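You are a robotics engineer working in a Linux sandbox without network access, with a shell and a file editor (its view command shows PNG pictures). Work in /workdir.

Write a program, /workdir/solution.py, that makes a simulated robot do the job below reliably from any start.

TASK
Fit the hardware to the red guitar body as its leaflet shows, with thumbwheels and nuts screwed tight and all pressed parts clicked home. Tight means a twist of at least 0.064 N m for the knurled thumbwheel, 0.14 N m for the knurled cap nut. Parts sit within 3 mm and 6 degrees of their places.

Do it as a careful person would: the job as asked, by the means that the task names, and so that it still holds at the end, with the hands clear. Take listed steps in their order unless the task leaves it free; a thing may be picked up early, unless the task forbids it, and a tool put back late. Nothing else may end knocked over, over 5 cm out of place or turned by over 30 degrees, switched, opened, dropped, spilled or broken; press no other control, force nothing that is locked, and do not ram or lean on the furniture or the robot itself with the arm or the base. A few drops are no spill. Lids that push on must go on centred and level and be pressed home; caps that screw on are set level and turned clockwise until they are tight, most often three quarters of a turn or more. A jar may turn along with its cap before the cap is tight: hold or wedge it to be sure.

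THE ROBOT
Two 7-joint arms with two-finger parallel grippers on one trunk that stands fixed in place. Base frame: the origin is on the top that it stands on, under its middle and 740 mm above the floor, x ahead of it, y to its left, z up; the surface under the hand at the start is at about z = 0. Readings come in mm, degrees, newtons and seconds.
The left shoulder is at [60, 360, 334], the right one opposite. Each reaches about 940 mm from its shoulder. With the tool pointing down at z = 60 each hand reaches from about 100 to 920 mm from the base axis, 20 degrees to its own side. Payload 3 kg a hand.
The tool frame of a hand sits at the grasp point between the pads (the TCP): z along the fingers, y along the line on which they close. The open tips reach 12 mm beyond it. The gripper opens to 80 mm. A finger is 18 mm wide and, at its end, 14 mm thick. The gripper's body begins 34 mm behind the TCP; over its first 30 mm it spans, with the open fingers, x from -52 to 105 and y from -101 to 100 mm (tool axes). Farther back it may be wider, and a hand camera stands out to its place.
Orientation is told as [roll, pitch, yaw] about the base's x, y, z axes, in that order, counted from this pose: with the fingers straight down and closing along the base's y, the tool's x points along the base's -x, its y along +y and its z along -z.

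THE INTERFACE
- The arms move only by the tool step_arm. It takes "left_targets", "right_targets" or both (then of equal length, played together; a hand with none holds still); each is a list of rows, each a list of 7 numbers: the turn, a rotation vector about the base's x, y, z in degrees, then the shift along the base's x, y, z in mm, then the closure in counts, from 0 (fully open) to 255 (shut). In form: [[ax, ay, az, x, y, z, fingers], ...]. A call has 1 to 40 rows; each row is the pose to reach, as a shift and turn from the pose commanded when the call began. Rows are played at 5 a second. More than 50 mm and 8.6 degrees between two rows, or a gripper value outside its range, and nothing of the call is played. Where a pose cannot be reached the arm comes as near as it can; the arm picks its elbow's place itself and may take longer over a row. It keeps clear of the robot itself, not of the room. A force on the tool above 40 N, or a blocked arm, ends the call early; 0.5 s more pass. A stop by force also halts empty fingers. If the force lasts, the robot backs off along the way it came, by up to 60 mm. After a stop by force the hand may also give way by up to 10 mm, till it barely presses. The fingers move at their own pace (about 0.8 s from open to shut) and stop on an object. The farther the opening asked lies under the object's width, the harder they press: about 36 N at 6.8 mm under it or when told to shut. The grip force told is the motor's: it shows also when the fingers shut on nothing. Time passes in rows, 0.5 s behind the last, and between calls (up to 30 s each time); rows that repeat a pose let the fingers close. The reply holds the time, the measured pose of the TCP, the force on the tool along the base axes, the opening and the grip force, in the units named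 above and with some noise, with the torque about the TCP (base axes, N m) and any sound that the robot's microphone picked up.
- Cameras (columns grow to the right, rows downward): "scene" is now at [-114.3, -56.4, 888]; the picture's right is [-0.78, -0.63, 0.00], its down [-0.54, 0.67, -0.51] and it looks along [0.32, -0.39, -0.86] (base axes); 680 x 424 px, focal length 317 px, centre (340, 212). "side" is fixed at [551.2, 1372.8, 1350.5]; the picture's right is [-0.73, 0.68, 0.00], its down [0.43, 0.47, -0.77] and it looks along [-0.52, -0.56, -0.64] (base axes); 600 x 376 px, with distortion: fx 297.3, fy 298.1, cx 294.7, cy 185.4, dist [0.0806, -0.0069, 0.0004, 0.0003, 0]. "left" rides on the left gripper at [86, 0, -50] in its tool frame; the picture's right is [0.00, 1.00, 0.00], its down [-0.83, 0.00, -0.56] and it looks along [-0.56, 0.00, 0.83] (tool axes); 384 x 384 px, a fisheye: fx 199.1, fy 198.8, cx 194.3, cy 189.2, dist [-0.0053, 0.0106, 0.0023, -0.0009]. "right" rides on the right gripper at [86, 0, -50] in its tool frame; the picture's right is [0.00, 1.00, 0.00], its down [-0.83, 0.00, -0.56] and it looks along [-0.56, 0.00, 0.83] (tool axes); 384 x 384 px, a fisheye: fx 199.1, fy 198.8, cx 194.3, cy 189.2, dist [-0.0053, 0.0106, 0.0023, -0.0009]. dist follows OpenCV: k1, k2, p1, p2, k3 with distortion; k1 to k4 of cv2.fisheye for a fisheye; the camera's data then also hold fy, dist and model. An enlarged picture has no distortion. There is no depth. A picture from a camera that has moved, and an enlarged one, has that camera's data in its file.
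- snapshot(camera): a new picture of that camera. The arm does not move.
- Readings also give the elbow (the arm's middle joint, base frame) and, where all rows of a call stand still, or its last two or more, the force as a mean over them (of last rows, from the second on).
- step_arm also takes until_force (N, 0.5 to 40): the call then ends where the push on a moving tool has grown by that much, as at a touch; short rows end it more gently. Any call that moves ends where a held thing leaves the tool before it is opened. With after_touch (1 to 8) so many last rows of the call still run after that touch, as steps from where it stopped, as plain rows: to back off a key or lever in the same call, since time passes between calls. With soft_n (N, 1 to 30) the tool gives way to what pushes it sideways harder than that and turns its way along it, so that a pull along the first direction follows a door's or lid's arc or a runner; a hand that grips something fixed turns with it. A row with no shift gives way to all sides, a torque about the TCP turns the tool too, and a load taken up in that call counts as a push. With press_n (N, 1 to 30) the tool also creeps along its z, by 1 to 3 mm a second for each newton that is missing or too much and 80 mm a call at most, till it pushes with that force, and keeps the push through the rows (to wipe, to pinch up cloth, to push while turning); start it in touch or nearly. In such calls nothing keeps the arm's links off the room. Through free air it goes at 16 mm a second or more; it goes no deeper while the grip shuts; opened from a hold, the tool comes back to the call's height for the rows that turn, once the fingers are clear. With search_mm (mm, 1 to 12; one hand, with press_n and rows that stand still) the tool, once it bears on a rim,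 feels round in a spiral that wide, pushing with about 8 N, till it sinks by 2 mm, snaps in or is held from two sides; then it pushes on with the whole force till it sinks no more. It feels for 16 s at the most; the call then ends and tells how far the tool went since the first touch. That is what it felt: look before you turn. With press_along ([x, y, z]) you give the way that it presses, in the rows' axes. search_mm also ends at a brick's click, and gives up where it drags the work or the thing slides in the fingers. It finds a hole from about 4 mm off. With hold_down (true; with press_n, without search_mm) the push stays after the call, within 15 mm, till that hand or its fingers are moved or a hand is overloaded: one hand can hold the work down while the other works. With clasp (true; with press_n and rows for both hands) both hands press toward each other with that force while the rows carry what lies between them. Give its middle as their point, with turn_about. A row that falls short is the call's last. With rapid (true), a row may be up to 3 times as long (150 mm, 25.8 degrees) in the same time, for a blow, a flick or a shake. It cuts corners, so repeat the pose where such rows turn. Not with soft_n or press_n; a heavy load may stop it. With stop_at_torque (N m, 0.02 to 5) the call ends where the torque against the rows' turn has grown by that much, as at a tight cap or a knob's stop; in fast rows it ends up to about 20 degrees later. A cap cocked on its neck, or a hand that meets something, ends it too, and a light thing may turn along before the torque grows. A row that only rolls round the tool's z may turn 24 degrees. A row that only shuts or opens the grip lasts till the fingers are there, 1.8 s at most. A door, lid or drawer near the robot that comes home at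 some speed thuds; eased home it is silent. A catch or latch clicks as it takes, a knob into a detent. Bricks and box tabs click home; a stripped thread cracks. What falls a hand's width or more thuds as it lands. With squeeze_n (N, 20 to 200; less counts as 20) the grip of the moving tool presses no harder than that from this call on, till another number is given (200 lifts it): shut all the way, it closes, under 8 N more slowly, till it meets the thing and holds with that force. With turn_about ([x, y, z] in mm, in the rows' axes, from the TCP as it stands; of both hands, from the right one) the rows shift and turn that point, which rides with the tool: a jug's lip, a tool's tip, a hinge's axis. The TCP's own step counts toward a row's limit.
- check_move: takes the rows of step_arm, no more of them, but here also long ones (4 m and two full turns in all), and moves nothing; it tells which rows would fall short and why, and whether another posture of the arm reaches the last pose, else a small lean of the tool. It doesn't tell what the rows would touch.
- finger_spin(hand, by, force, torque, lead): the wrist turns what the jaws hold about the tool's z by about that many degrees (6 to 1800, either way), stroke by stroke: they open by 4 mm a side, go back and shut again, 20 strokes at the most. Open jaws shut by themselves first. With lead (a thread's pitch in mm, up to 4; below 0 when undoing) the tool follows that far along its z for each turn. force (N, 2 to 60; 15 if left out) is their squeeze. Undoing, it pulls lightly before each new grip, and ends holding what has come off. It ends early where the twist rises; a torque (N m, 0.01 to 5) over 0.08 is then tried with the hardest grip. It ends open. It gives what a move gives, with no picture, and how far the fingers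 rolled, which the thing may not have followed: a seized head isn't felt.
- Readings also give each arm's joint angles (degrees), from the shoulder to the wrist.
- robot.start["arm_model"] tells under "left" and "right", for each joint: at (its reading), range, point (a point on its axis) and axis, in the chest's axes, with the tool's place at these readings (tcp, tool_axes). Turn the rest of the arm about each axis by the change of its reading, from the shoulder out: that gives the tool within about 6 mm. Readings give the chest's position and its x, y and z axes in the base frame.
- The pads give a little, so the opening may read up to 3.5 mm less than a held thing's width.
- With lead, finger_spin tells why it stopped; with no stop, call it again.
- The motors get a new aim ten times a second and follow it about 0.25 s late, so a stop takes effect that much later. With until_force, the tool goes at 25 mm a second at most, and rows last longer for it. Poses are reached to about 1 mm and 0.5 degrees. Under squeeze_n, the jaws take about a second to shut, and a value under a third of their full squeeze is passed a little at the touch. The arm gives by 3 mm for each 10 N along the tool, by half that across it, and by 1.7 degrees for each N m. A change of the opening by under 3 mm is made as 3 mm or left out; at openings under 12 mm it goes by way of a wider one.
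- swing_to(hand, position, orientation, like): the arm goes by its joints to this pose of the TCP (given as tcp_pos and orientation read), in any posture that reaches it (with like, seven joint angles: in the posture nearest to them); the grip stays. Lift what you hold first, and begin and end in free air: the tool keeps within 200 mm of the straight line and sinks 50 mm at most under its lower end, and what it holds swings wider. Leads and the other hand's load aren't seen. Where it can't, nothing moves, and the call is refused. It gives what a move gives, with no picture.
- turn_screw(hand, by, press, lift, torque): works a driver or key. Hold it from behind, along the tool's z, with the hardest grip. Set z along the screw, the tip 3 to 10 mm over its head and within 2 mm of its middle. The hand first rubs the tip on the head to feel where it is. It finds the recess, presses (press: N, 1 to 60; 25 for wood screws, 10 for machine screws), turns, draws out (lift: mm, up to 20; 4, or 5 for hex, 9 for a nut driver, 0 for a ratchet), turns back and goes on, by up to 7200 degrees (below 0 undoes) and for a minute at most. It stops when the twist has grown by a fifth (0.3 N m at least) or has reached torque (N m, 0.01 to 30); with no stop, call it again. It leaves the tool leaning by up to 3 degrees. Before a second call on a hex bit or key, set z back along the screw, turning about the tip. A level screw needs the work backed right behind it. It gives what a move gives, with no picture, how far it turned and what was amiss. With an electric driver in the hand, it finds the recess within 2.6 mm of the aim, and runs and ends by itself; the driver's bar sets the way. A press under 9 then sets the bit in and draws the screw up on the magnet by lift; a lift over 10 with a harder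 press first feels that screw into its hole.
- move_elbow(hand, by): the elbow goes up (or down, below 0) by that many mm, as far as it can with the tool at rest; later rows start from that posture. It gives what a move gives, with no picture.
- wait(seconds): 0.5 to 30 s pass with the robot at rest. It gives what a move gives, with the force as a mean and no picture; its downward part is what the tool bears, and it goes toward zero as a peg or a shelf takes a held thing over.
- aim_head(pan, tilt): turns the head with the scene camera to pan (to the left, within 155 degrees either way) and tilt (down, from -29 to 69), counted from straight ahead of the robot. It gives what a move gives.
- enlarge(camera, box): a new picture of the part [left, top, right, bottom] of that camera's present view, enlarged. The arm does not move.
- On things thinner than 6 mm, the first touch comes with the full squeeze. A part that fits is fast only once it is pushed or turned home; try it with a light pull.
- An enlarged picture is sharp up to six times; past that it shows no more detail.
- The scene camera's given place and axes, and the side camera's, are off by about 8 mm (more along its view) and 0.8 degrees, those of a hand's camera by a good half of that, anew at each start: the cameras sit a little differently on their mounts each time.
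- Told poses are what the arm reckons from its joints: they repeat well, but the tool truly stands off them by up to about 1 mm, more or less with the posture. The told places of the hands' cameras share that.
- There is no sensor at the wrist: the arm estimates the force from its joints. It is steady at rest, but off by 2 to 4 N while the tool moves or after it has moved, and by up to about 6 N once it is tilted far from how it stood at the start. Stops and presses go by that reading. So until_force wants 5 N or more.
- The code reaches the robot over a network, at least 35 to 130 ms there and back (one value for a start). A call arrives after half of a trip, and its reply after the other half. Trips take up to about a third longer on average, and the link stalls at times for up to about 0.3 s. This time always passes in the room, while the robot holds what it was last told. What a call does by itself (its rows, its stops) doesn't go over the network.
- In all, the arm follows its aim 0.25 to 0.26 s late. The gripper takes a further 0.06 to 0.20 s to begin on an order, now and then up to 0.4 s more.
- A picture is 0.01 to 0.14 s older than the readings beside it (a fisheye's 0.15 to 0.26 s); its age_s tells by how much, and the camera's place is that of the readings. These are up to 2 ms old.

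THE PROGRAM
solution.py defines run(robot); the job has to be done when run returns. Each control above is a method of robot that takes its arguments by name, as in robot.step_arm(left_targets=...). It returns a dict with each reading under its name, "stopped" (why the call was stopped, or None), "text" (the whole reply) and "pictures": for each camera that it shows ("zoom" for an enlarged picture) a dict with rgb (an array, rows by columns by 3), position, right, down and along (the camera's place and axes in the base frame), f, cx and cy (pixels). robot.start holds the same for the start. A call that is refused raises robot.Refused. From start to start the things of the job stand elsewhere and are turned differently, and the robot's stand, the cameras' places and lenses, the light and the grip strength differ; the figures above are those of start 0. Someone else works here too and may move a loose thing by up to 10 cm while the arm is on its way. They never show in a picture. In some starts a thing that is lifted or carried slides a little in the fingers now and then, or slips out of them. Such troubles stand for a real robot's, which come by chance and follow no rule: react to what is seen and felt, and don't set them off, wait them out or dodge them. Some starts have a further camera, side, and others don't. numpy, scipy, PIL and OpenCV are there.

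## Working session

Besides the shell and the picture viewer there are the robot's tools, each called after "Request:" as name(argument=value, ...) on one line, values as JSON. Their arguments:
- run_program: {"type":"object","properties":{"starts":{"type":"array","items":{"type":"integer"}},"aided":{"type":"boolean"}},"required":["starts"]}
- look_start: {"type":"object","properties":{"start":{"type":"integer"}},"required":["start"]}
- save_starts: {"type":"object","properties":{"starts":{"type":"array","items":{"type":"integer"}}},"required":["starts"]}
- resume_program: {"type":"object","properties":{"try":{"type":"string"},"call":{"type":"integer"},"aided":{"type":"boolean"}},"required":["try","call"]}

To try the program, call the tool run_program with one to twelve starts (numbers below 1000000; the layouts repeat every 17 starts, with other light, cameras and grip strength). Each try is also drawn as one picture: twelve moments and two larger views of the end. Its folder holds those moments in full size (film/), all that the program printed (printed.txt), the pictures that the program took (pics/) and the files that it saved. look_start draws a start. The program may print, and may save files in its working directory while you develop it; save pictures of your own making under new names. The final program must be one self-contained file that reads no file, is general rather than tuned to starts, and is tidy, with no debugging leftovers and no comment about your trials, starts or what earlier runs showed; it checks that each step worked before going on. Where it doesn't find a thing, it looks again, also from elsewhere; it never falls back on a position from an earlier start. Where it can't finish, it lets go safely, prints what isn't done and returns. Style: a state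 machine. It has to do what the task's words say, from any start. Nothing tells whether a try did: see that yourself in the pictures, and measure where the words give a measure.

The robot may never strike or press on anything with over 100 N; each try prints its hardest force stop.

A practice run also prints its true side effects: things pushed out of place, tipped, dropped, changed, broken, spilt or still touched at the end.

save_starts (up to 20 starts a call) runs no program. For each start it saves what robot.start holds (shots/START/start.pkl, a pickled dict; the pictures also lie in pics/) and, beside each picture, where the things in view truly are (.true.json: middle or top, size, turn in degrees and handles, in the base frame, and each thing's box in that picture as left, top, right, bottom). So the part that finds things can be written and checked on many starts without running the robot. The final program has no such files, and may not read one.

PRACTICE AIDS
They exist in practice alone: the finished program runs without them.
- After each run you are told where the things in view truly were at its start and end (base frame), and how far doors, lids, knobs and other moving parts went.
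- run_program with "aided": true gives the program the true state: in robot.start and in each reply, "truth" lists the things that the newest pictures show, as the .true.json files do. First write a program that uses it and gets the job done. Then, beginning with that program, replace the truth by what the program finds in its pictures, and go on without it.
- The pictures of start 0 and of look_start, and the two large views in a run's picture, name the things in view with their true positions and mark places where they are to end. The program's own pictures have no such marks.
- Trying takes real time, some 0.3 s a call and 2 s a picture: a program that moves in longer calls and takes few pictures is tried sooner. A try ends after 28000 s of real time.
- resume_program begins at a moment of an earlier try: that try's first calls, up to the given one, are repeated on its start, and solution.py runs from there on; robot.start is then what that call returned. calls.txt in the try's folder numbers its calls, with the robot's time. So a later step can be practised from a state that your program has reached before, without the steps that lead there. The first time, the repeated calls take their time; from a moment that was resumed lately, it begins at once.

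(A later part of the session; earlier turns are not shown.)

```bash
cd /workdir; cat src/20_shape.py src/25_parts.py
```

```text
# ---------------------------------------------------------------------------------- shapes

@dataclass
class Block:
    """An upright prism over a rectangle with rounded corners. With foot == top it is a flat outline."""
    x: float
    y: float
    length: float
    width: float
    corner: float
    foot: float
    top: float

    def outline(self, spacing=2.0):
        """Points round the block and their outward normals."""
        a, b, r = self.length / 2 - self.corner, self.width / 2 - self.corner, self.corner
        points, normals = [], []
        for quarter in range(4):
            turn = pose(yaw=90 * quarter)[:2, :2]
            count = max(0, int(2 * b / spacing))
            side = np.c_[np.full(count, a + r), (2 * (np.arange(count) + 0.5) / max(count, 1) - 1) * b]
            steps = max(3, int(np.pi * r / 2 / spacing)) if r else 0
            angle = (np.arange(steps) + 0.5) * np.pi / 2 / max(steps, 1)
            arc = np.c_[np.cos(angle), np.sin(angle)]
            points.append(np.r_[side, arc * r + (a, b)] @ turn.T)
            normals.append(np.r_[np.tile((1, 0), (count, 1)), arc] @ turn.T)
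            a, b = b, a
        return np.vstack(points) + (self.x, self.y), np.vstack(normals)

    def distance(self, points):
        """Distance from the outline, seen from above; below zero inside it."""
        dx = np.abs(points[..., 0] - self.x) - (self.length / 2 - self.corner)
        dy = np.abs(points[..., 1] - self.y) - (self.width / 2 - self.corner)
        return np.hypot(np.maximum(dx, 0), np.maximum(dy, 0)) + np.minimum(np.maximum(dx, dy), 0) - self.corner

    def tangent_points(self, eye):
        """Where the block's upright sides turn away from an eye."""
        rim, _ = self.outline(0.4)
        middle = np.array([self.x, self.y]) - eye[:2]
        if self.distance(eye) < 20:
            return []
        sideways = unit(rim - eye[:2]) @ (middle[::-1] * (-1, 1))
        return rim[[sideways.argmin(), sideways.argmax()]]

    def holds(self, points):
        return (self.distance(points) < -0.2) & (points[..., 2] > self.foot) & (points[..., 2] < self.top - 0.2)


@dataclass
class Plate(Block):
    """A block with a free outline, given counterclockwise."""
    corners: tuple = ()

    def outline(self, spacing=2.0):
        points, normals = [], []
        for a, b in zip(self.corners, np.roll(self.corners, -1, 0)):
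            count = max(1, round(np.linalg.norm(b - a) / spacing))
            points.append(a + (np.arange(count)[:, None] + 0.5) / count * (b - a))
            normals.append(np.tile(unit(b - a)[::-1] * (1, -1), (count, 1)))
        return np.vstack(points), np.vstack(normals)


def disc(x, y, diameter, foot, top=None):
    return Block(x, y, diameter, diameter, diameter / 2, foot, foot if top is None else top)


def patch(x, y, length, width, z):
    return Block(x, y, length, width, 0, z, z)


def at_height(points, z):
    return np.c_[points, np.full(len(points), float(z))]


def box_skin(low, high, spacing):
    """Points on the faces of a box."""
    axes = [np.linspace(a, b, int(np.ceil((b - a) / spacing)) + 1) for a, b in zip(low, high)]
    points = np.stack(np.meshgrid(*axes), -1).reshape(-1, 3)
    return points[((points == low) | (points == high)).any(1)]


def hand_boxes(gap):
    """The gripper's body, its camera and, last, its fingers, as boxes in the tool frame."""
    boxes = [((-14, -93, -40), (14, 93, -34)), ((-20, -102, -160), (20, 102, -40)), ((-32, -45, -115), (32, 45, -75)),
             ((-52, -18, -90), (-20, 18, -45)), ((20, -14, -100), (105, 14, -58)), ((72, -14, -85), (95, 14, -48.7))]
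    for half_width, inner, outer, back, front in ((9, 0, 14.5, -6, 12), (9, 8, 20, -14, -6), (10, 10, 27, -34, -14)):
        boxes.append(((-half_width, gap / 2 + inner, back), (half_width, gap / 2 + outer, front)))
        boxes.append(((-half_width, -gap / 2 - outer, back), (half_width, -gap / 2 - inner, front)))
    return np.array(boxes, float)


@cache
def hand_skin():
    """Points on one shut finger, and on those faces of the hand and the wrist that may meet something."""
    boxes = hand_boxes(0)
    body = [box_skin(np.maximum(low, (-200, -200, high[2] - 25)), high, 13) for low, high in boxes[:-6]]
    wrist = [at_height(disc(0, 0, 100, 0).outline(15)[0], z) for z in (-110, -160, -210)]
    return np.vstack([box_skin(low, high, 6.1) for low, high in boxes[-6::2]]), np.vstack(body + wrist)


@dataclass
class Shape:
    """A rigid thing: solid blocks, and marks (holes, dots) on them. Its origin lies under its middle."""
    blocks: list
    marks: list = field(default_factory=list)

    def __post_init__(self):
        self.outlines = [(block, *block.outline(max(1.0, min(block.length, block.width, 30) / 12)))
                         for block in self.blocks + self.marks]

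    @cached_property
    def corners(self):
        """Points on the upper and lower rims of all its blocks and marks."""
        return np.vstack([at_height(rim[::2], z) for block, rim, _ in self.outlines for z in {block.foot, block.top}])

    def hides(self, points, eye):
        rays = points[:, None] + np.geomspace(0.6, 90, 30)[:, None] * unit(eye - points)[:, None]
        return np.any([block.holds(rays).any(1) for block in self.blocks] or [np.zeros(len(points))], 0)

    def edges(self, eye):
        """Points and tangents of the edges that an eye sees, all in the shape's own frame."""
        points, tangents = [], []
        for block, rim, normals in self.outlines:
            along, facing = at_height(normals[:, ::-1] * (-1, 1), 0), dot(eye[:2] - rim, normals) > 0
            for z in {block.foot, block.top}:
                in_view = facing | (z == block.top < eye[2]) | (z == block.foot > eye[2])
                points.append(at_height(rim[in_view], z))
                tangents.append(along[in_view])
            steep = eye[2] > 0.5 * np.hypot(*eye[:2])
            if block.top - block.foot > 3 and (block.corner > 3 or not steep):
                for spot in block.tangent_points(eye):
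                    points.append(np.array([(*spot, z) for z in np.arange(block.foot + 1, block.top - 0.9, 1.2)]))
                    tangents.append(np.tile(UP, (len(points[-1]), 1)))
        points, tangents = np.vstack(points), np.vstack(tangents)
        hidden = self.hides(points, eye)
        return points[~hidden], tangents[~hidden]


class TippedShape(Shape):
    """A shape that lies in the pose `lie`. Its edges are the true ones; its only block is a box round it."""

    def __init__(self, box, shape, lie):
        super().__init__([box])
        self.shape, self.lie = shape, lie

    def hides(self, points, eye):
        return self.shape.hides(carry(inverse(self.lie), points), carry(inverse(self.lie), eye))

    def edges(self, eye):
        points, tangents = self.shape.edges(carry(inverse(self.lie), eye))
        return carry(self.lie, points), tangents @ self.lie[:3, :3].T


@dataclass
class Assembly:
    """Shapes that stand on a common floor, and screens that may hide them, each with its pose."""
    members: list
    screens: list

    def edges(self, eye):
        found = [(T, *shape.edges(carry(inverse(T), eye))) for shape, T in self.members]
        points = np.vstack([carry(T, points) for T, points, _ in found])
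        tangents = np.vstack([tangents @ T[:3, :3].T for T, _, tangents in found])
        shown = points[:, 2] > -0.1
        for shape, T in self.members + self.screens:
            shown[shown] = ~shape.hides(carry(inverse(T), points[shown]), carry(inverse(T), eye))
        return points[shown], tangents[shown]


# ---------------------------------------------------------------------------------- the kit

# The guitar's frame lies on its top, in the middle of the bridge pickup's cavity, with y toward the neck.
GUITAR_TOP = 50.0
OFF_THE_BENCH = 30.0    # what stands higher is on the guitar
GUITAR_OUTLINE = np.array([
    (-122, -150), (-94, -163), (-52, -174), (-8, -179), (48, -176), (106, -156), (120, -145), (141, -120), (151, -88),
    (150, -56), (138, -20), (111, 24), (105, 49), (105, 77), (117, 112), (122, 140), (123, 164), (112, 198), (99, 219), (83, 226),
    (67, 221), (59, 202), (56, 176), (44, 164), (36, 178), (28, 184), (-28, 184), (-36, 176), (-43, 152), (-52, 147),
    (-60, 150), (-76, 171), (-88, 180), (-100, 178), (-114, 162), (-121, 130), (-111, 62), (-112, 36), (-120, 10),
    (-144, -34), (-152, -74), (-145, -115)], float)
GUITAR_CAVITIES = [patch(0, 0, 71.4, 39.4, 0), patch(0, 88, 71.4, 39.4, 0), patch(-78, 78, 27.9, 49.9, 0),
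                   patch(-92, -66, 26.9, 141.6, 0), disc(88, 147, 17.4, 0), disc(-42, -142.8, 14.3, 0)]
GUITAR_FIXTURES = Shape(
    [block for x in (-1, 1) for block in (disc(37 * x, -44, 11, 0, 3.2), disc(37 * x, -44, 4, 3.2, 21),
                                          disc(41 * x, -90, 6, 0, 23.3), disc(41 * x, 0, 3, 0, 5.6),
                                          disc(41 * x, 88, 3, 0, 5.6), disc(-92, -66 + 78.5 * x, 3, 0, 3.5))]
    + [block for x, y in ((-65.7, 120), (-64.9, 39)) for block in (disc(x, y, 13, 0, 5), disc(x, y, 3.5, 5, 10))]
    + [disc(x, y, 20.5, -50, -21.5) for x, y in ((-122, 54), (117, 63), (0, -195), (0, 198))])
GUARD_OUTLINE = (
    (51.3, 17.9), (48.9, 22.1), (45.3, 25.1), (41.2, 26.9), (34.9, 27.8), (26.5, 27.1), (3.5, 23.5), (-22.1, 21.9),
    (-29.3, 20.8), (-35.7, 18.7), (-40.9, 15.2), (-44.5, 10.9), (-47.3, 6.2), (-49.8, 0.6), (-51.9, -6.2),
    (-53.4, -12.8), (-53.3, -17.5), (-51.6, -21.1), (-47.9, -23.6), (-40.4, -25.3), (-30, -25.9), (3.7, -25.3),
    (33.2, -27.7), (42, -27.2), (47.8, -25.2), (52.2, -20.1), (54.3, -12.8), (54.7, -5.1), (54.4, 3.2), (53, 12.7))
POTS = (-57, -19, 19, 57)
SADDLES = np.arange(-2.5, 3)


@dataclass
class Grip:
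    """Two faces of a part that the pads can take, `width` apart; on a round part their `length` is 0.

    To fit the part, the fingertips go to the height `tips`, up to `near` mm from the faces' middle.
    A grip without that height serves only to move the part. About a `pivot` grip the part can be turned over.
    """
    width: float
    length: float
    foot: float
    top: float
    tips: float = None
    near: float = 0.0
    frame: np.ndarray = field(default_factory=pose)
    pivot: bool = False

    @cached_property
    def face(self):
        """Points midway between the two faces."""
        return np.array([(x, 0, z) for x in np.linspace(-0.5, 0.5, 1 + int(self.length / 3)) * self.length
                         for z in np.linspace(self.foot, self.top, 5)])

    def tipped(self, lie):
        """The grip as it offers itself on a part that lies in the pose `lie`."""
        frame = lie @ self.frame
        along = unit(np.cross(frame[:3, 1], UP))
        frame[:3, 0], frame[:3, 2] = along, np.cross(along, frame[:3, 1])
        frame[:3, 3] = carry(lie @ self.frame, self.face.mean(0))
        face = carry(inverse(frame) @ lie @ self.frame, self.face)
        top = face[:, 2].max()
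        grip = Grip(self.width, np.ptp(face[:, 0]), min(-top, top - 9), top, frame=frame, pivot=self.pivot)
        grip.face = face
        return grip


# Colours as they differ from the mat's, on the scale of View.tones: lightness, red over green, green over blue.
STEEL, BLACK, GOLD, CREAM = (0.5, 0.21, -0.05), (-0.4, 0.16, -0.08), (0.1, 0.38, 0.56), (0.5, 0.23, 0.02)
WHITE, NAVY, ORANGE, GLARE = (0.7, 0.2, -0.12), (-0.2, 0.02, -0.28), (-0.1, 0.63, 0.84), (0.6, 0.15, 0.1)


@dataclass(eq=False)
class Kind:
    """A kind of part. It looks the same after each turn by `symmetry` degrees; 0 stands for a round part.

    It is laid out at the height `rest`. A fingertip can drag it by its `crown`.
    After a fall it may lie turned about its x axis by one of its `rolls`, and show its `hidden` marks.
    """
    name: str
    colour: tuple
    shape: Shape
    symmetry: int
    grips: list
    rest: float = 0.0
    crown: Block = None
    rolls: tuple = ()
    hidden: list = field(default_factory=list)

    def __post_init__(self):
        self.upright, self.lie = self, pose()

    @cached_property
    def forms(self):
        """The kind itself, and the other ways in which it can lie on a level floor."""
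        return [self, *(Tipped(self, pose(roll=roll)) for roll in self.rolls)]

    def turns(self, step=10):
        return range(0, 360, self.symmetry or step)

    @property
    def height(self):
        return max(block.top for block in self.shape.blocks + self.shape.marks)

    @property
    def body(self):
        return max(self.shape.blocks, key=lambda block: block.length * block.width)

    @cached_property
    def probes(self):
        """Points on the part that have its colour."""
        rim, normals = self.body.outline()
        return at_height(rim - min(2.2, self.body.width / 12) * normals, self.body.top)

    @cached_property
    def rim(self):
        return self.body.outline(1)

    @property
    def radius(self):
        return max(self.body.length, self.body.width) / 2

    def skin(self, spacing, levels=2):
        """Points round the part's body, at several heights."""
        return np.vstack([at_height(self.body.outline(spacing)[0], z) for z in np.linspace(0, self.height, levels)])

    def distance(self, points):
        """Room to the side of the part or, counted threefold, above it."""
        return np.maximum(self.body.distance(points), 3 * (points[..., 2] - self.height))

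    @cached_property
    def main_edges(self):
        """The edges that mark the part from high above, and that lie at about one height."""
        points, tangents = self.shape.edges(1e4 * UP)
        main = (np.abs(points[:, 2] - self.body.top - 1.5) < 3) | (self is not self.upright)
        return points[main], tangents[main]


class Tipped(Kind):
    """A kind of part as it lies when it is turned by `tip`, in a frame that is level again."""

    def __init__(self, kind, tip):
        shape = Shape(kind.shape.blocks, kind.shape.marks + kind.hidden)
        low, high = (bound(carry(tip, shape.corners), 0) for bound in (np.min, np.max))
        lie, over = pose(*-(low + high)[:2] / 2, -low[2]) @ tip, lean(tip) > 175
        box = Block(0, 0, *(high - low)[:2], min(kind.body.corner if over else 2, *(high - low)[:2] / 2), 0, (high - low)[2])
        grips = [grip if kind.symmetry else replace(grip, frame=pose(yaw=90)) for grip in kind.grips
                 if grip.pivot or grip.length or lean(tip) < 30]
        super().__init__(kind.name, kind.colour, TippedShape(box, shape, lie), kind.symmetry if over else 360,
                         [grip.tipped(lie) for grip in grips if abs((lie @ grip.frame)[2, 1]) < 0.45])
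        self.upright, self.lie = kind, lie
        rim, body = kind.body.outline()[0], kind.body
        spots = carry(lie, np.r_[kind.probes, at_height(kind.probes[:, :2], body.foot), at_height(rim, (body.foot + body.top) / 2)])
        self.probes = spots[~self.shape.hides(spots, 1e4 * UP)]


def form_of(kind, T):
    """The form in which a part of a kind lies when it has the pose T, and that form's level pose."""
    if kind.symmetry:
        yaw, tip = heading(T), pose(yaw=-heading(T)) @ pose(*-T[:3, 3]) @ T
    else:
        yaw, tip = np.degrees(np.arctan2(T[0, 2], -T[1, 2])), pose(roll=lean(T))
    if kind.symmetry == 180 and tip[2, 1] < 0:
        yaw, tip = yaw + 180, pose(yaw=180) @ tip @ pose(yaw=180)
    form = next((form for form in kind.forms if lean(tip @ inverse(form.lie)) < max(3, 90 / kind.radius)), None)
    form, middle = form or Tipped(kind, tip), kind.height / 2 * UP
    return form, pose(*carry(T, middle), yaw=yaw) @ pose(*-carry(form.lie, middle))


def holes(spacing, diameter, z, y=0.0):
    return [disc(side * spacing / 2, y, diameter, z) for side in (-1, 1)]


def pickup(name, colour):
    poles = [disc(x, y, 4.6, 20.6) for x in (-25, 25) for y in (-9, 9)]
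    return Kind(name, colour, Shape([Block(0, 0, 70, 38, 2, 0, 19.6)], poles), 180,
                [Grip(38, 66, 0, 19.6, 13.5, 10), Grip(70, 34, 0, 19.6, frame=pose(yaw=90), pivot=True)],
                crown=patch(0, 0, 68, 36, 19.6), rolls=(90, 180))


TAILPIECE = Kind("tailpiece", GOLD, Shape([Block(0, 0, 102, 19.2, 9.6, 0, 13)], holes(82, 6.5, 13)), 180,
                 [Grip(19, 82, 0, 13, 2, 12), Grip(13, 70, -9.6, 9.6, frame=pose(z=6.5, roll=90))],
                 crown=patch(0, 0, 94, 17, 13), rolls=(90,), hidden=holes(82, 6.5, 0))
THUMBWHEEL = Kind("thumbwheel", STEEL, Shape([disc(0, 0, 21, 0, 7)], [disc(0, 0, 5.4, 7)]), 0,
                  [Grip(21, 0, 0, 7, 1.5, pivot=True)], rolls=(90,), hidden=[disc(0, 0, 5.4, 0)])
BRIDGE = Kind("bridge", STEEL, Shape(
    [Block(0, 0, 88.4, 15.2, 7.6, 0, 11)] + [Block(10.4 * k, -0.7 * k, 8.5, 4, 0, 14.4, 14.5) for k in SADDLES],
    holes(74, 4.7, 11) + [patch(10.4 * k, 0, 9.2, 11.5, 11) for k in SADDLES]), 180,
    [Grip(15, 73, 0, 11, 2, 9), Grip(14.5, 50, -3.5, 3.5, frame=pose(z=7.2, roll=90))],
    crown=patch(0, 0, 82, 13, 11), rolls=(90, 180), hidden=holes(74, 4.7, 0))
CAP_NUT = Kind("cap nut", GOLD, Shape([disc(0, 0, 17.4, 0, 13.4)]), 0, [Grip(17.5, 0, 0, 13, 3, pivot=True)],
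               rolls=(90, 180), hidden=[disc(0, 0, 6.3, 0), disc(0, 0, 14, 15.2)])
BATTERY = Kind("battery", NAVY, Shape([Block(-1.75, 0, 45, 26, 2, 0, 16.6)], [patch(13.35, 0, 10.8, 22.6, 17)]), 360,
               [Grip(26.5, 42, 0, 17, 11, 6), Grip(48.5, 25, 0, 17, frame=pose(yaw=90), pivot=True)],
               crown=patch(-2, 0, 43, 24, 17), rolls=(90, -90, 180))
BLACK_PICKUP, GOLD_PICKUP = pickup("black pickup", BLACK), pickup("gold pickup", GOLD)
PICKGUARD = Kind("pickguard", WHITE,
                 Shape([Plate(0, 0, 106, 50, 15, 0, 3, np.array(GUARD_OUTLINE))], holes(81, 4.3, 3, -13)), 360,
                 [Grip(48, 6, -3, 3, -2.5, frame=pose(-16, -1.7, yaw=2), pivot=True)],
                 rest=14, rolls=(180,), hidden=holes(81, 4.3, 0, -13))
RING = Kind("pickup ring", CREAM,
            Shape([Block(0, 0, 92, 48, 3, 0, 7)], holes(82, 3.7, 7) + [patch(0, 0, 71.5, 39.4, 7)]), 180,
            [Grip(4.3, 20, 0, 7, 3, frame=pose(y=side * 21.85)) for side in (1, -1)], rest=14)
SWITCH = Kind("toggle switch", CREAM,
              Shape([disc(0, 0, 16, 0, 14), disc(0, 0, 32, 14, 16), disc(0, 0, 15, 16, 25), disc(0, 0, 4, 25, 36)]), 0,
              [Grip(15.5, 0, 16, 25, 17), Grip(4, 0, 25, 36), Grip(32, 0, 14, 16, pivot=True)], rolls=(60, 125))
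JACK = Kind("output jack", GOLD,
            Shape([disc(0, 0, 13, 0, 14), disc(0, 0, 30, 14, 16), disc(0, 0, 15.7, 16, 25.2)], [disc(0, 0, 5.6, 25.2)]), 0,
            [Grip(16, 0, 16, 25.2, 17), Grip(30, 0, 14, 16, pivot=True)], rolls=(59, 128, 180))
PANEL = Kind("control panel", STEEL, Shape(
    [Block(0, 0, 170.6, 34.4, 17.2, 12, 14.2)] + [block for x in POTS for block in (
        disc(x, 0, 23, 0, 12), disc(x, 0, 11.5, 14.2, 16.7), disc(x, 0, 5.3, 16.7, 29.5))], holes(157, 3.4, 14.2)), 180,
    [Grip(43.3, 0, 16.7, 29.5, 17.5, frame=pose(yaw=90)), Grip(34, 90, 4, 14.2)], rolls=(65, 133))
SWITCH_CAP = Kind("switch cap", ORANGE, Shape([disc(0, 0, 10.7, 0, 12.5)], [disc(0, 0, 5, 18)]), 0,
                  [Grip(10.7, 0, 0, 12.5, 4, pivot=True)], rest=22, rolls=(90,), hidden=[disc(0, 0, 4.4, 0)])
KNOB = Kind("knob", BLACK, Shape([disc(0, 0, 19.6, 0, 14)], [disc(0, 0, 12.2, 18.2)]), 0, [Grip(20, 0, 0, 15, 4, pivot=True)],
            crown=disc(0, 0, 12.2, 18.2), rolls=(90, 180), hidden=[disc(0, 0, 6, 0)])


@dataclass(eq=False)
class Part:
    """A part that has been seen, with its pose in the base frame. It is `sighted` once it was seen from close above."""
    kind: Kind
    pose: np.ndarray
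    score: float = 0.0
    sighted: bool = False
    fitted: bool = False
    tries: int = 0


@dataclass(eq=False)
class Seat:
    """A part's place in the guitar's frame, and how the part goes in.

    Counted from the seated height, the part meets its posts or its hole at `entry` and first rests at `catch`.
    It is screwed down to `torque`, or it snaps home under the fingertips at `press`: their x, y, yaw and opening.
    """
    step: int
    kind: Kind
    pose: np.ndarray
    entry: float
    catch: float = 0.0
    torque: float = 0.0
    press: tuple = None
    done: bool = False


def leaflet():
    """The seats in the order of the leaflet's steps."""
    middle = (0, 0, 0, 0)
    return [Seat(2, TAILPIECE, pose(0, -90), 23.3),
            *(Seat(2, THUMBWHEEL, pose(x, -44, 3.2), 17.8, 3.3, torque=0.09) for x in (37, -37)),
            Seat(3, BRIDGE, pose(0, -44, 10.2), 10.8),
            *(Seat(3, CAP_NUT, pose(x, -90, 13), 10.3, 6.4, torque=0.19) for x in (41, -41)),
            Seat(4, BATTERY, pose(-78, 78, -15.6, yaw=-90), 15.6, 5.3),
            Seat(4, BLACK_PICKUP, pose(0, 0, -11), 11),
            Seat(4, GOLD_PICKUP, pose(0, 88, -11), 11),
            Seat(5, PICKGUARD, pose(-78.3, 79.4, 5, yaw=90.55), 5, 1.8, press=(0, -13, 90, 74)),
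            Seat(5, RING, pose(0, 0), 8.6, 5.8, press=(0, 0, 90, 74)),
            Seat(5, RING, pose(0, 88), 8.6, 5.8, press=(0, 0, 90, 74)),
            Seat(6, SWITCH, pose(88, 147, -14), 14, 1.5, press=middle),
            Seat(6, JACK, pose(-42, -142.8, -14), 14, 1.5, press=middle),
            Seat(6, PANEL, pose(-92, -66, -12, yaw=90), 12, 1.2, press=(0, 0, 90, 30)),
            Seat(7, SWITCH_CAP, pose(88, 147, 11), 12, 2, press=middle),
            *(Seat(7, KNOB, pose(-92, -66 + y, 4.7), 12.8, 1.6, press=middle) for y in POTS)]
```

```bash
cd /workdir; cat src/30_room.py src/45_search.py; cat dev/harness.py
```

```text
# ---------------------------------------------------------------------------------- the room

class Room:
    """The workstation round the guitar: its walls, its two leaflets and all that lies on the bench."""

    BENCH_EDGE, WALL_AHEAD, WALL_RIGHT = -435, 369, -454   # in the guitar's frame
    LEAFLETS = ((165.5, -189, 233, 56.5, 345), (79, 499, 1050, 0, 320))   # front, from y, to y, foot, top

    def __init__(self):
        self.guitar = None
        self.parts = []
        self.clutter = []
        self.arm_feet = []
        self.decoys = []         # sightings that turned out to be something else
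        self.tried = []          # where a part lay, and the tool pose that was tried on it there

    @property
    def loose(self):
        return [part for part in self.parts if not part.fitted]

    @property
    def guitar_outline(self):
        return carry(self.guitar, at_height(GUITAR_OUTLINE, 0))

    def distance(self, points, graze=0.0):
        """Distance from the walls, the leaflets on their stands and the robot's camera mast.

        The leaflets' card needs less of a margin than the rest, by `graze`.
        """
        d = np.hypot(points[..., 0] + 15, points[..., 1]) - 65
        if self.guitar is None:
            return d
        x, y, z = np.moveaxis(carry(inverse(self.guitar), points) + (0, 0, GUITAR_TOP), -1, 0)
        d = np.minimum(d, np.minimum(self.WALL_AHEAD - x, y - self.WALL_RIGHT))
        for front, first, last, foot, top in self.LEAFLETS:
            before, beside = (front - x) * 0.866 + (z - foot) * 0.5, np.maximum(first - y, y - last)
            sheet = np.maximum(np.maximum(before, np.maximum(foot - z, z - top)), beside + np.clip(-before - 12, 0, 60))
            stand = np.maximum(np.maximum(front - x - 0.5, beside - 9.5), 3 * (z - foot))
            d = np.minimum(d, np.minimum(sheet + graze, stand))
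        return d

    def from_feet(self, points):
        """Distance from the space round the arms' feet that the robot keeps its hands out of."""
        x, y = (points[..., axis, None] - np.array(self.arm_feet)[:, axis] for axis in (0, 1))
        return np.maximum(np.hypot(x, y) - 104.5, x - 100.5).min(-1)

    def trespass(self, tool):
        """By how much the hand's body reaches into that space."""
        return max(0, -self.from_feet(carry(tool, hand_skin()[1])).min())

    def is_free(self, grid, floor, foot_radius=75):
        """Which cells of a plan lie where a part can stand at that height: on the guitar's top, or off it."""
        outline = self.guitar_outline[:, 1::-1] - grid[0, 0, 1::-1]
        cell = grid[1, 0, 0] - grid[0, 0, 0]
        guitar = cv2.fillPoly(np.zeros(grid.shape[:2], np.uint8), [np.round(outline / cell).astype(np.int32)], 1)
        local = carry(inverse(self.guitar), grid)
        free = (guitar == (floor > OFF_THE_BENCH)) & (self.distance(grid) > 0) & (local[..., 0] > self.BENCH_EDGE)
        for x, y in self.arm_feet:
            free &= np.hypot(grid[..., 0] - x, grid[..., 1] - y) > foot_radius
        for peg in GUITAR_FIXTURES.blocks[-4:]:
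            free &= peg.distance(local) > 3
        return free

    def solids(self, without=None):
        """The corner points of every known solid on the bench."""
        yield self.guitar_outline
        for outline in self.clutter:
            bears = without and cv2.pointPolygonTest(np.float32(outline[:, :2]), tuple(without.pose[:2, 3]), False) > 0
            yield np.minimum(outline, (np.inf, np.inf, without.pose[2, 3])) if bears and without.pose[2, 3] > 3 else outline
        for shape, T in [(GUITAR_FIXTURES, self.guitar)] + [(p.kind.shape, p.pose) for p in self.parts if p is not without]:
            for block, rim, _ in shape.outlines:
                yield carry(T, at_height(rim, block.top))


class Relief:
    """The heights round a place on the bench, and how far a hand keeps from them."""

    SIZE = 660

    def __init__(self, room, centre, without=None, cell=0.6):
        self.room, self.cell, self.corner = room, cell, centre[:2] - self.SIZE * cell / 2
        heights = np.zeros((self.SIZE, self.SIZE), np.float32)
        for solid in sorted(room.solids(without), key=lambda solid: solid[:, 2].max()):
            cv2.fillPoly(heights, [np.round((solid[:, 1::-1] - self.corner[::-1]) / self.cell).astype(np.int32)],
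                         np.ceil(2 * solid[:, 2].max() - 0.1) / 2)
        self.levels = []
        for level in np.unique(heights[heights > 0]):
            solid = (heights >= level).astype(np.uint8)
            outside, inside = (cv2.distanceTransform(mask, cv2.DIST_L2, 5) for mask in (1 - solid, solid))
            self.levels.append((level, ((outside - inside) * self.cell).ravel()))

    def distance(self, points, floor=True):
        """Room to the side; room above counts threefold, since heights are known better."""
        cells = np.clip(np.round((points[..., :2] - self.corner) / self.cell).astype(int), 0, self.SIZE - 1)
        cells = cells[..., 0] * self.SIZE + cells[..., 1]
        d = np.minimum(self.room.distance(points, graze=4), 8 * points[..., 2] - 3 if floor else np.inf)
        d = np.minimum(d, self.room.from_feet(points) + 20)
        for level, sideways in self.levels:
            d = np.minimum(d, np.maximum(sideways[cells], 3 * (points[..., 2] - level)))
        return d

    def finger_clearance(self, tools, gaps):
        """How far the fingers keep from everything, for each of a stack of tool poses and their openings."""
        finger = hand_skin()[0] + np.multiply.outer(gaps, (0, 0.5, 0))[..., None, :]
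        return np.minimum(*(self.distance(carry(tools, finger * (1, side, 1))).min(1) for side in (1, -1)))

    def clearance(self, tools, gaps, part=None, load=()):
        """The same for the whole hand and its load. Of a part that it is to take, only the fingers may come near."""
        body = carry(tools, hand_skin()[1])
        free = np.minimum(self.distance(body), 4 * self.room.from_feet(body))
        if part:
            free = np.minimum(free, part.kind.distance(carry(inverse(part.pose), body)))
        if len(load):
            free = np.c_[free, self.distance(carry(tools, load)) - 1]
        return np.minimum(free.min(1), self.finger_clearance(tools, gaps))


# ---------------------------------------------------------------------------------- finding parts

# Plain shapes match more easily by chance; glare dulls the edges of the gold pickup.
LEAST_SCORE = {TAILPIECE: 0.7, THUMBWHEEL: 0.7, CAP_NUT: 0.62, PICKGUARD: 0.8, RING: 0.65, GOLD_PICKUP: 0.37}


def least_score(kind):
    return LEAST_SCORE.get(kind, 0.45)


def colour_miss(tints, colour):
    """How far tints are from a colour; 1 is as far as the light usually takes it. Glare bleaches gold."""
    miss = np.linalg.norm((tints - np.float32(colour)) / np.float32((0.45, 0.1, 0.15)), axis=-1)
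    return np.minimum(miss, 1.2 + 0.4 * colour_miss(tints, GLARE)) if colour is GOLD else miss


def draw_plan(views, grid):
    """The bench from above, in two channels of edges and three of tints. Steep views count most."""
    total, cell = np.zeros((*grid.shape[:2], 6), np.float32), grid[1, 0, 0] - grid[0, 0, 0]
    for view in views:
        cells = 8 * np.argwhere(view.shows(grid[::8, ::8]))
        if len(cells):
            window = tuple(slice(max(low - 8, 0), high + 9) for low, high in zip(cells.min(0), cells.max(0)))
            pixels, blur = view.project(grid[window]), max(0.1, 0.5 * cell * view.f / view.eye[2] - 0.6)
            share = pick(cv2.erode(view.open, np.ones((3, 3))), pixels) * unit(view.eye - grid[window])[..., 2:] ** 8
            edges = edge_field(pick(cv2.GaussianBlur(view.tones, (0, 0), blur), pixels), 1.5)
            total[window] += share * np.dstack([edges, pick(view.tints, pixels), np.ones_like(share)])
    return total[..., :5] / (total[..., 5:] + 0.01)


def plan_cell(kind):
    return 1.5 if not kind.upright.symmetry else 2 if kind.body.width < 20 else 3


@cache
def stencils(kind, cell):
    """For each turn of a part, the directions of its main edges and the places of its colour in a plan."""
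    points, tangents = kind.main_edges
    half, made = int(np.hypot(kind.body.length, kind.body.width) / 2 / cell) + 4, []
    for yaw in np.arange(0, kind.symmetry or 1, 70 * cell / kind.radius):
        edge, inner = (np.round(carry(pose(yaw=yaw), spots) / cell).astype(int) + half for spots in (points, kind.probes))
        x, y, _ = carry(pose(yaw=yaw), tangents).T
        stencil = np.zeros((2 * half + 1, 2 * half + 1, 3), np.float32)
        np.add.at(stencil[..., :2], (edge[:, 0], edge[:, 1]), np.c_[x * x - y * y, -2 * x * y] / len(x))
        np.add.at(stencil[..., 2], (inner[:, 0], inner[:, 1]), 0.5 / len(inner))
        made.append((yaw, stencil))
    return made


def likely_poses(kind, cell, grid, plan, free, count):
    """The poses, seen from above, at which a plan suits a part best."""
    layers = np.dstack([plan[..., :2], np.exp(-colour_miss(plan[..., 2:], kind.colour) ** 2 / 4)])
    layers = cv2.copyMakeBorder(layers, *[len(stencils(kind, cell)[0][1]) // 2] * 4, cv2.BORDER_CONSTANT)
    best, yaws = np.zeros(free.shape, np.float32), np.zeros(free.shape)
    for yaw, stencil in stencils(kind, cell):
        match = cv2.matchTemplate(layers, stencil, cv2.TM_CCORR) * free
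        yaws[match > best], best = yaw, np.maximum(match, best)
    peaks = np.argwhere((best > 0.25) & (best == cv2.dilate(best, np.ones((9, 9)))))
    peaks = sorted(map(tuple, peaks), key=lambda peak: -best[peak])[:count]
    return [pose(*grid[peak][:2], yaw=yaws[peak]) for peak in peaks]


def colour_penalty(views, kind, T):
    """What a part's score loses if it has the wrong colour in every view."""
    misses = []
    for view in views:
        spots = carry(T, kind.probes[~kind.shape.hides(kind.probes, carry(inverse(T), view.eye))])
        if len(spots) > 4 and view.shows(spots).sum() > 4:
            misses.append(colour_miss(np.median(view.sample(view.tints, spots)[view.shows(spots)], 0), kind.colour))
    return 0.2 * max(0, min(misses, default=9) - 0.9) ** 2


def examine(views, kind, T):
    """Refines a part's pose on the views that show it best, and scores it."""
    worth = [view.shows(carry(T, kind.probes)).mean() * unit(view.eye - T[:3, 3])[2] for view in views]
    views = [views[k] for k in np.argsort(worth)[:-4:-1] if worth[k] > 0.35]
    if colour_penalty(views, kind, T) > 1.5:
        return Part(kind, T)
    steps, floor, stereo = np.arange(-3, 3.1), T[2, 3], len(views) > 1
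    perches = np.array([0, THUMBWHEEL.height] if kind in (SWITCH, JACK) and stereo else [0])   # a flange can hide a wheel
    turns = steps[::2] * 30 / kind.radius if kind.symmetry else [0]
    T = best_pose(views, kind.shape, T @ offsets(x=steps, y=steps, z=perches, yaw=turns))
    T = fit_shape(views, kind.shape, T, T, (1.5, 1.5, 0.5 * stereo, 0, 0, 2 * bool(kind.symmetry)), (1.5, 1.5))
    score = np.sort([agreement(view, kind.shape, T) for view in views])[-2:].mean() - colour_penalty(views, kind, T)
    T[2, 3] = min(floor + perches, key=lambda z: abs(z - T[2, 3]))
    return Part(kind, T, score)


def find_parts(views, room, centre, half, wanted, floors=(), leniency=0.0):
    """Sightings in a rectangle of the bench, where such parts are laid out or else at the heights `floors`."""
    bench_views = [view.without(room.guitar_outline) for view in views]
    plans, found = {}, []
    for kind, count in wanted.items():
        for floor in floors or [kind.rest]:
            showing = views if floor > OFF_THE_BENCH else bench_views
            cell, z = plan_cell(kind), 4 * round((floor + np.median(kind.main_edges[0][:, 2]) + 1) / 4)
            if (cell, z) not in plans:
                grid = ground_grid(centre, half, cell, z)
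                plans[cell, z] = grid, draw_plan(showing, grid), room.is_free(grid, floor)
            found += [examine(showing, kind, raised(T, floor))
                      for T in likely_poses(kind, cell, *plans[cell, z], 2 * count + 2)]
    return [part for part in found if part.score > least_score(part.kind) - leniency]


def fit_freely(views, coarse, form, T, random):
    """The pose near T, at any height and tilt, that suits close views best. The first view is from above."""
    middle = T @ pose(z=form.height / 2)
    ray, best = carry(inverse(middle), views[0].eye), np.zeros((1, 6))
    for narrowing, count in ((1, 1201), (0.5, 401), (0.35, 401), (0.2, 401)):
        spread = narrowing * np.array([1.2, 1.2, 6, 12, 12, 2 + 60 / form.radius])
        values = np.resize(best, (count, 6)) + spread * random.normal(size=(count, 6))
        values[::3, 3:5], values[count // 2] = best[0, 3:5], best[0]
        moves = np.tile(np.eye(4), (count, 1, 1))
        moves[:, :3, :3] = Rotation.from_rotvec(values[:, 3:], degrees=True).as_matrix()
        moves[:, :3, 3] = values[:, :3] * (1, 1, 0) + values[:, 2:3] * unit(ray)
        poses = middle @ moves @ inverse(middle) @ T
        order = np.argsort(-evidence(coarse, form.shape, poses))
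        best = values[order[:12]]
    return fit_shape(views, form.shape, poses[order[0]], middle, (2, 2, 2, 5, 5, 5), (2, 1.2, 0.7, 0.7))


def study(views, room, part, random):
    """A sighting that tells how a part lies, from close views: in which form, or how it leans on something."""
    kind, floor = part.kind.upright, part.pose[2, 3]
    views = views if floor > OFF_THE_BENCH else [view.without(room.guitar_outline) for view in views]
    coarse, starts = [view.shrunk(max(1, view.scale(part.pose[:3, 3]) / 0.9)) for view in views], [(part.kind, part.pose)]
    for form in kind.forms:
        grid = ground_grid(part.pose[:2, 3], kind.radius + 35, plan_cell(form), floor + np.median(form.main_edges[0][:, 2]))
        near = np.linalg.norm(grid[..., :2] - part.pose[:2, 3], axis=-1) < 20
        starts += [(form, raised(T, floor) @ pose(yaw=yaw)) for yaw in (0, 180)[:1 + (form.symmetry == 360)]
                   for T in likely_poses(form, plan_cell(form), grid, draw_plan(views[:1], grid), near, 1)]
    fits = [(form, fit_freely(views, coarse, form, T, random)) for form, T in starts]
    form, T = max(fits, key=lambda fit: evidence(views, fit[0].shape, fit[1][None])[0])
    score = np.sort([agreement(view, form.shape, T) for view in views])[-2:].mean() - colour_penalty(views, form, T)
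    form, T = form_of(kind, T @ form.lie)
    T[2, 3] = next((z for z in (0, kind.rest, GUITAR_TOP) if abs(z - T[2, 3]) < 2.5), max(T[2, 3], 0))
    return Part(form, T, score, sighted=True)


def overlap(a, b):
    """Whether two sightings claim the same spot."""
    def inside(a, b):
        return (b.kind.body.distance(carry(inverse(b.pose) @ a.pose, a.kind.probes)) < 0).mean()
    return max(inside(a, b), inside(b, a)) > 0.15


def merit(sighting, known):
    """By how much a sighting of a lost part is better than it needs to be; it loses where other things are known to be."""
    doubts = [0]
    for other in known:
        below, above = sorted((sighting, other), key=lambda part: part.pose[2, 3])
        rise = above.pose[2, 3] - below.pose[2, 3]
        if other.kind.upright is sighting.kind.upright and apart(other.pose, sighting.pose) < 8 + 0.6 * rise:
            return -np.inf
        doubts.append(0.25 * (overlap(sighting, other) and rise < below.kind.height - 4))
    return sighting.score - least_score(sighting.kind) - max(doubts)


def sift(sightings, wanted, known):
    """The surest sightings that can all be true beside the known parts."""
    parts = []
    for part in sorted(sightings, key=lambda part: -part.score):
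        if (sum(other.kind.upright is part.kind.upright for other in parts) < wanted[part.kind.upright]
                and not any(overlap(part, other) for other in parts + known)):
            parts.append(part)
    return parts


def find_clutter(views, room, centre, half):
    """The outlines of what else stands on the bench. A stand ends just under the parts that rest on it."""
    grid = ground_grid(centre, half, 1.5, 12)
    tints = cv2.GaussianBlur(draw_plan([view.without(room.guitar_outline) for view in views], grid)[..., 2:], (0, 0), 1.5)
    free = room.is_free(grid, 0, foot_radius=150) & (room.distance(grid + 60 * UP) > 45) & (grid[..., 0] > 0)
    for part in room.parts:
        if not part.kind.rest:
            free &= part.kind.body.distance(carry(inverse(part.pose), grid)) > 4
    free = cv2.erode(free.astype(np.uint8), np.ones((7, 7)))
    things = cv2.morphologyEx(free * ((tints[..., 1] > 0.14) | (tints[..., 2] < -0.2)), cv2.MORPH_OPEN, np.ones((13, 13)))
    outlines = []
    for contour in cv2.findContours(things, cv2.RETR_EXTERNAL, cv2.CHAIN_APPROX_SIMPLE)[0]:
        columns, rows = cv2.convexHull(contour)[:, 0].T
        outline = grid[rows, columns, :2]
        rests = [part.kind.rest - 4.5 for part in room.parts
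                 if cv2.pointPolygonTest(np.float32(outline), tuple(part.pose[:2, 3]), False) > 0]
        outlines.append(at_height(outline, min(rests, default=30)))
    return outlines
# runs the job with logging
import sys,traceback,time,os,re,pickle
sys.path.insert(0,'/workdir/dev')
os.environ.setdefault('OMP_NUM_THREADS','1')
import sol
from sol import *
from tap import Tap
from pfit import draw
cv2.setNumThreads(1)
np.set_printoptions(suppress=True,linewidth=200,precision=2)
N=int(re.search(r'start(\d+)',os.getcwd()).group(1)) if 'start' in os.getcwd() else -1
def vec(T): return np.r_[T[:3,3],Rotation.from_matrix(T[:3,:3]).as_rotvec(degrees=True)]
class Stop(Exception): pass
def main(robot,stop_at=None,keep=False,prepare=None,seats=99,limit=9000,skips=0):
    so=sys.stdout; sys.stdout=open('log.txt','w',buffering=1); t0=time.time(); tap=Tap(robot,keep); job=Job(tap); cur=['']; skipped=[]
    fit0=sol.fit_shape
    def fit(views,shape,start,frame,spread,*a):
        T=fit0(views,shape,start,frame,spread,*a)
        if cur[0] not in('SURVEY','SEEK','SIGHT'):
            who=sys._getframe(1).f_code.co_name; v=views[-1]
            print('      #%d %s d'%(tap.n,who),vec(inverse(frame)@T@inverse(start)@frame),'%.2f'%agreement(v,shape,T))
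            cv2.imwrite('o%04d_%s.jpg'%(tap.n,who),draw(v,shape,T))
        return T
    sol.fit_shape=fit
    stroke0=job.stroke
    def stroke(part,g,above):
        if job.stuck: print('  [%d %.0fs cpu%.0f] STROKE %s%s c%d tilt%d'%(tap.n,tap.last['clock'],time.process_time(),part.pose[:2,3].round(),(part.pose[:3,:3]@g.push)[:2].round(),g.cost,180-lean(g.tool)))
        stroke0(part,g,above)
    job.stroke=stroke
    for st in State:
        if st.name=='DONE': continue
        def wrap(st=st,f=getattr(job,st.name.lower())):
            cur[0]=tap.tag=st.name
            if st.name==stop_at or st.name=='CHOOSE' and (sum(s.done for s in job.seats)>=seats or tap.last['clock']>limit): raise Stop
            if st.name=='FINISH' and job.seat and len(skipped)<skips:
                print('SKIPPING',job.seat.kind.name,[c.kind.name for c in job.chores]); skipped.append(job.seat.kind.name)
                job.strikes=0; job.inserted=False
                if job.held is not None: job.chores=[job.part]; job.stuck=None; job.seat.done=True; return State.SET_DOWN
                job.seat.done=True; job.chores=[]; job.arm.rise(); return State.CHOOSE
            tap.f.write('== %s\n'%st.name); x=''
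            if st.name=='LOCATE': g=job.grasp; x='%s at %s %s c%d %s tilt%d q%s'%(job.part.kind.name,job.part.pose[:3,3].round(),g.arm.side,g.cost,'wield' if job.stuck else 'square' if not job.chores else 'relay' if g.push is None else '%s%s'%('drag' if g.drag else 'push',(job.part.pose[:3,:3]@g.push).round()),180-lean(g.tool),g.posture.round())
            if st.name in('SIGHT','SEEK','PLAN'): x='%s %s'%(job.part.kind.name,job.part.pose[:3,3].round(1))
            if st.name in('SNAP','SCREW','RELEASE') and job.held is not None: x='h%.1f snapped=%s'%(job.height(),job.arm.snapped)
            print('  [%d %.0fs cpu%.0f] %s %s'%(tap.n,tap.last['clock'],time.process_time(),st.name,x))
            if st.name in('CHOOSE','SURVEY','SEEK','SIGHT'):
                try: pickle.dump(dict(room=job.room,seats=job.seats,errors=[a.error for a in job.arms],cal=[a.calibrated for a in job.arms],side=job.arm.side,surveys=job.surveys,chores=job.chores,part=job.part,strikes=job.strikes,state=st.name),open('s%04d.pkl'%tap.n,'wb'))
                except Exception as e: print('no pickle',e)
            r=f()
            if st.name=='SURVEY': print('   stock:',' '.join('%s(%d,%d,%d)%.2f%s'%(p.kind.name.split()[-1][:5],*p.pose[:3,3].round(),p.score,'*'*(p in job.chores)) for p in job.room.loose))
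            if st.name in('SEEK','SIGHT') and r.name=='CHOOSE': print('   stock: found',job.part.pose[:3,3].round(1),'%.0f'%heading(job.part.pose))
            return r
        setattr(job,st.name.lower(),wrap)
    try:
        if prepare: prepare(job)
        job.run()
    except Stop: pass
    except Exception: traceback.print_exc(file=sys.stdout)
    if keep: tap.save(G=job.room.guitar,error=job.arms[0].error)
    sys.stdout=so
    if skipped: print('skipped',skipped)
    print('done %d/20, setbacks %d, %.0f s, real %.0f, cpu %.0f'%(sum(s.done for s in job.seats),open('log.txt').read().count('] RECOVER'),tap.last['clock'],time.time()-t0,time.process_time()))
```

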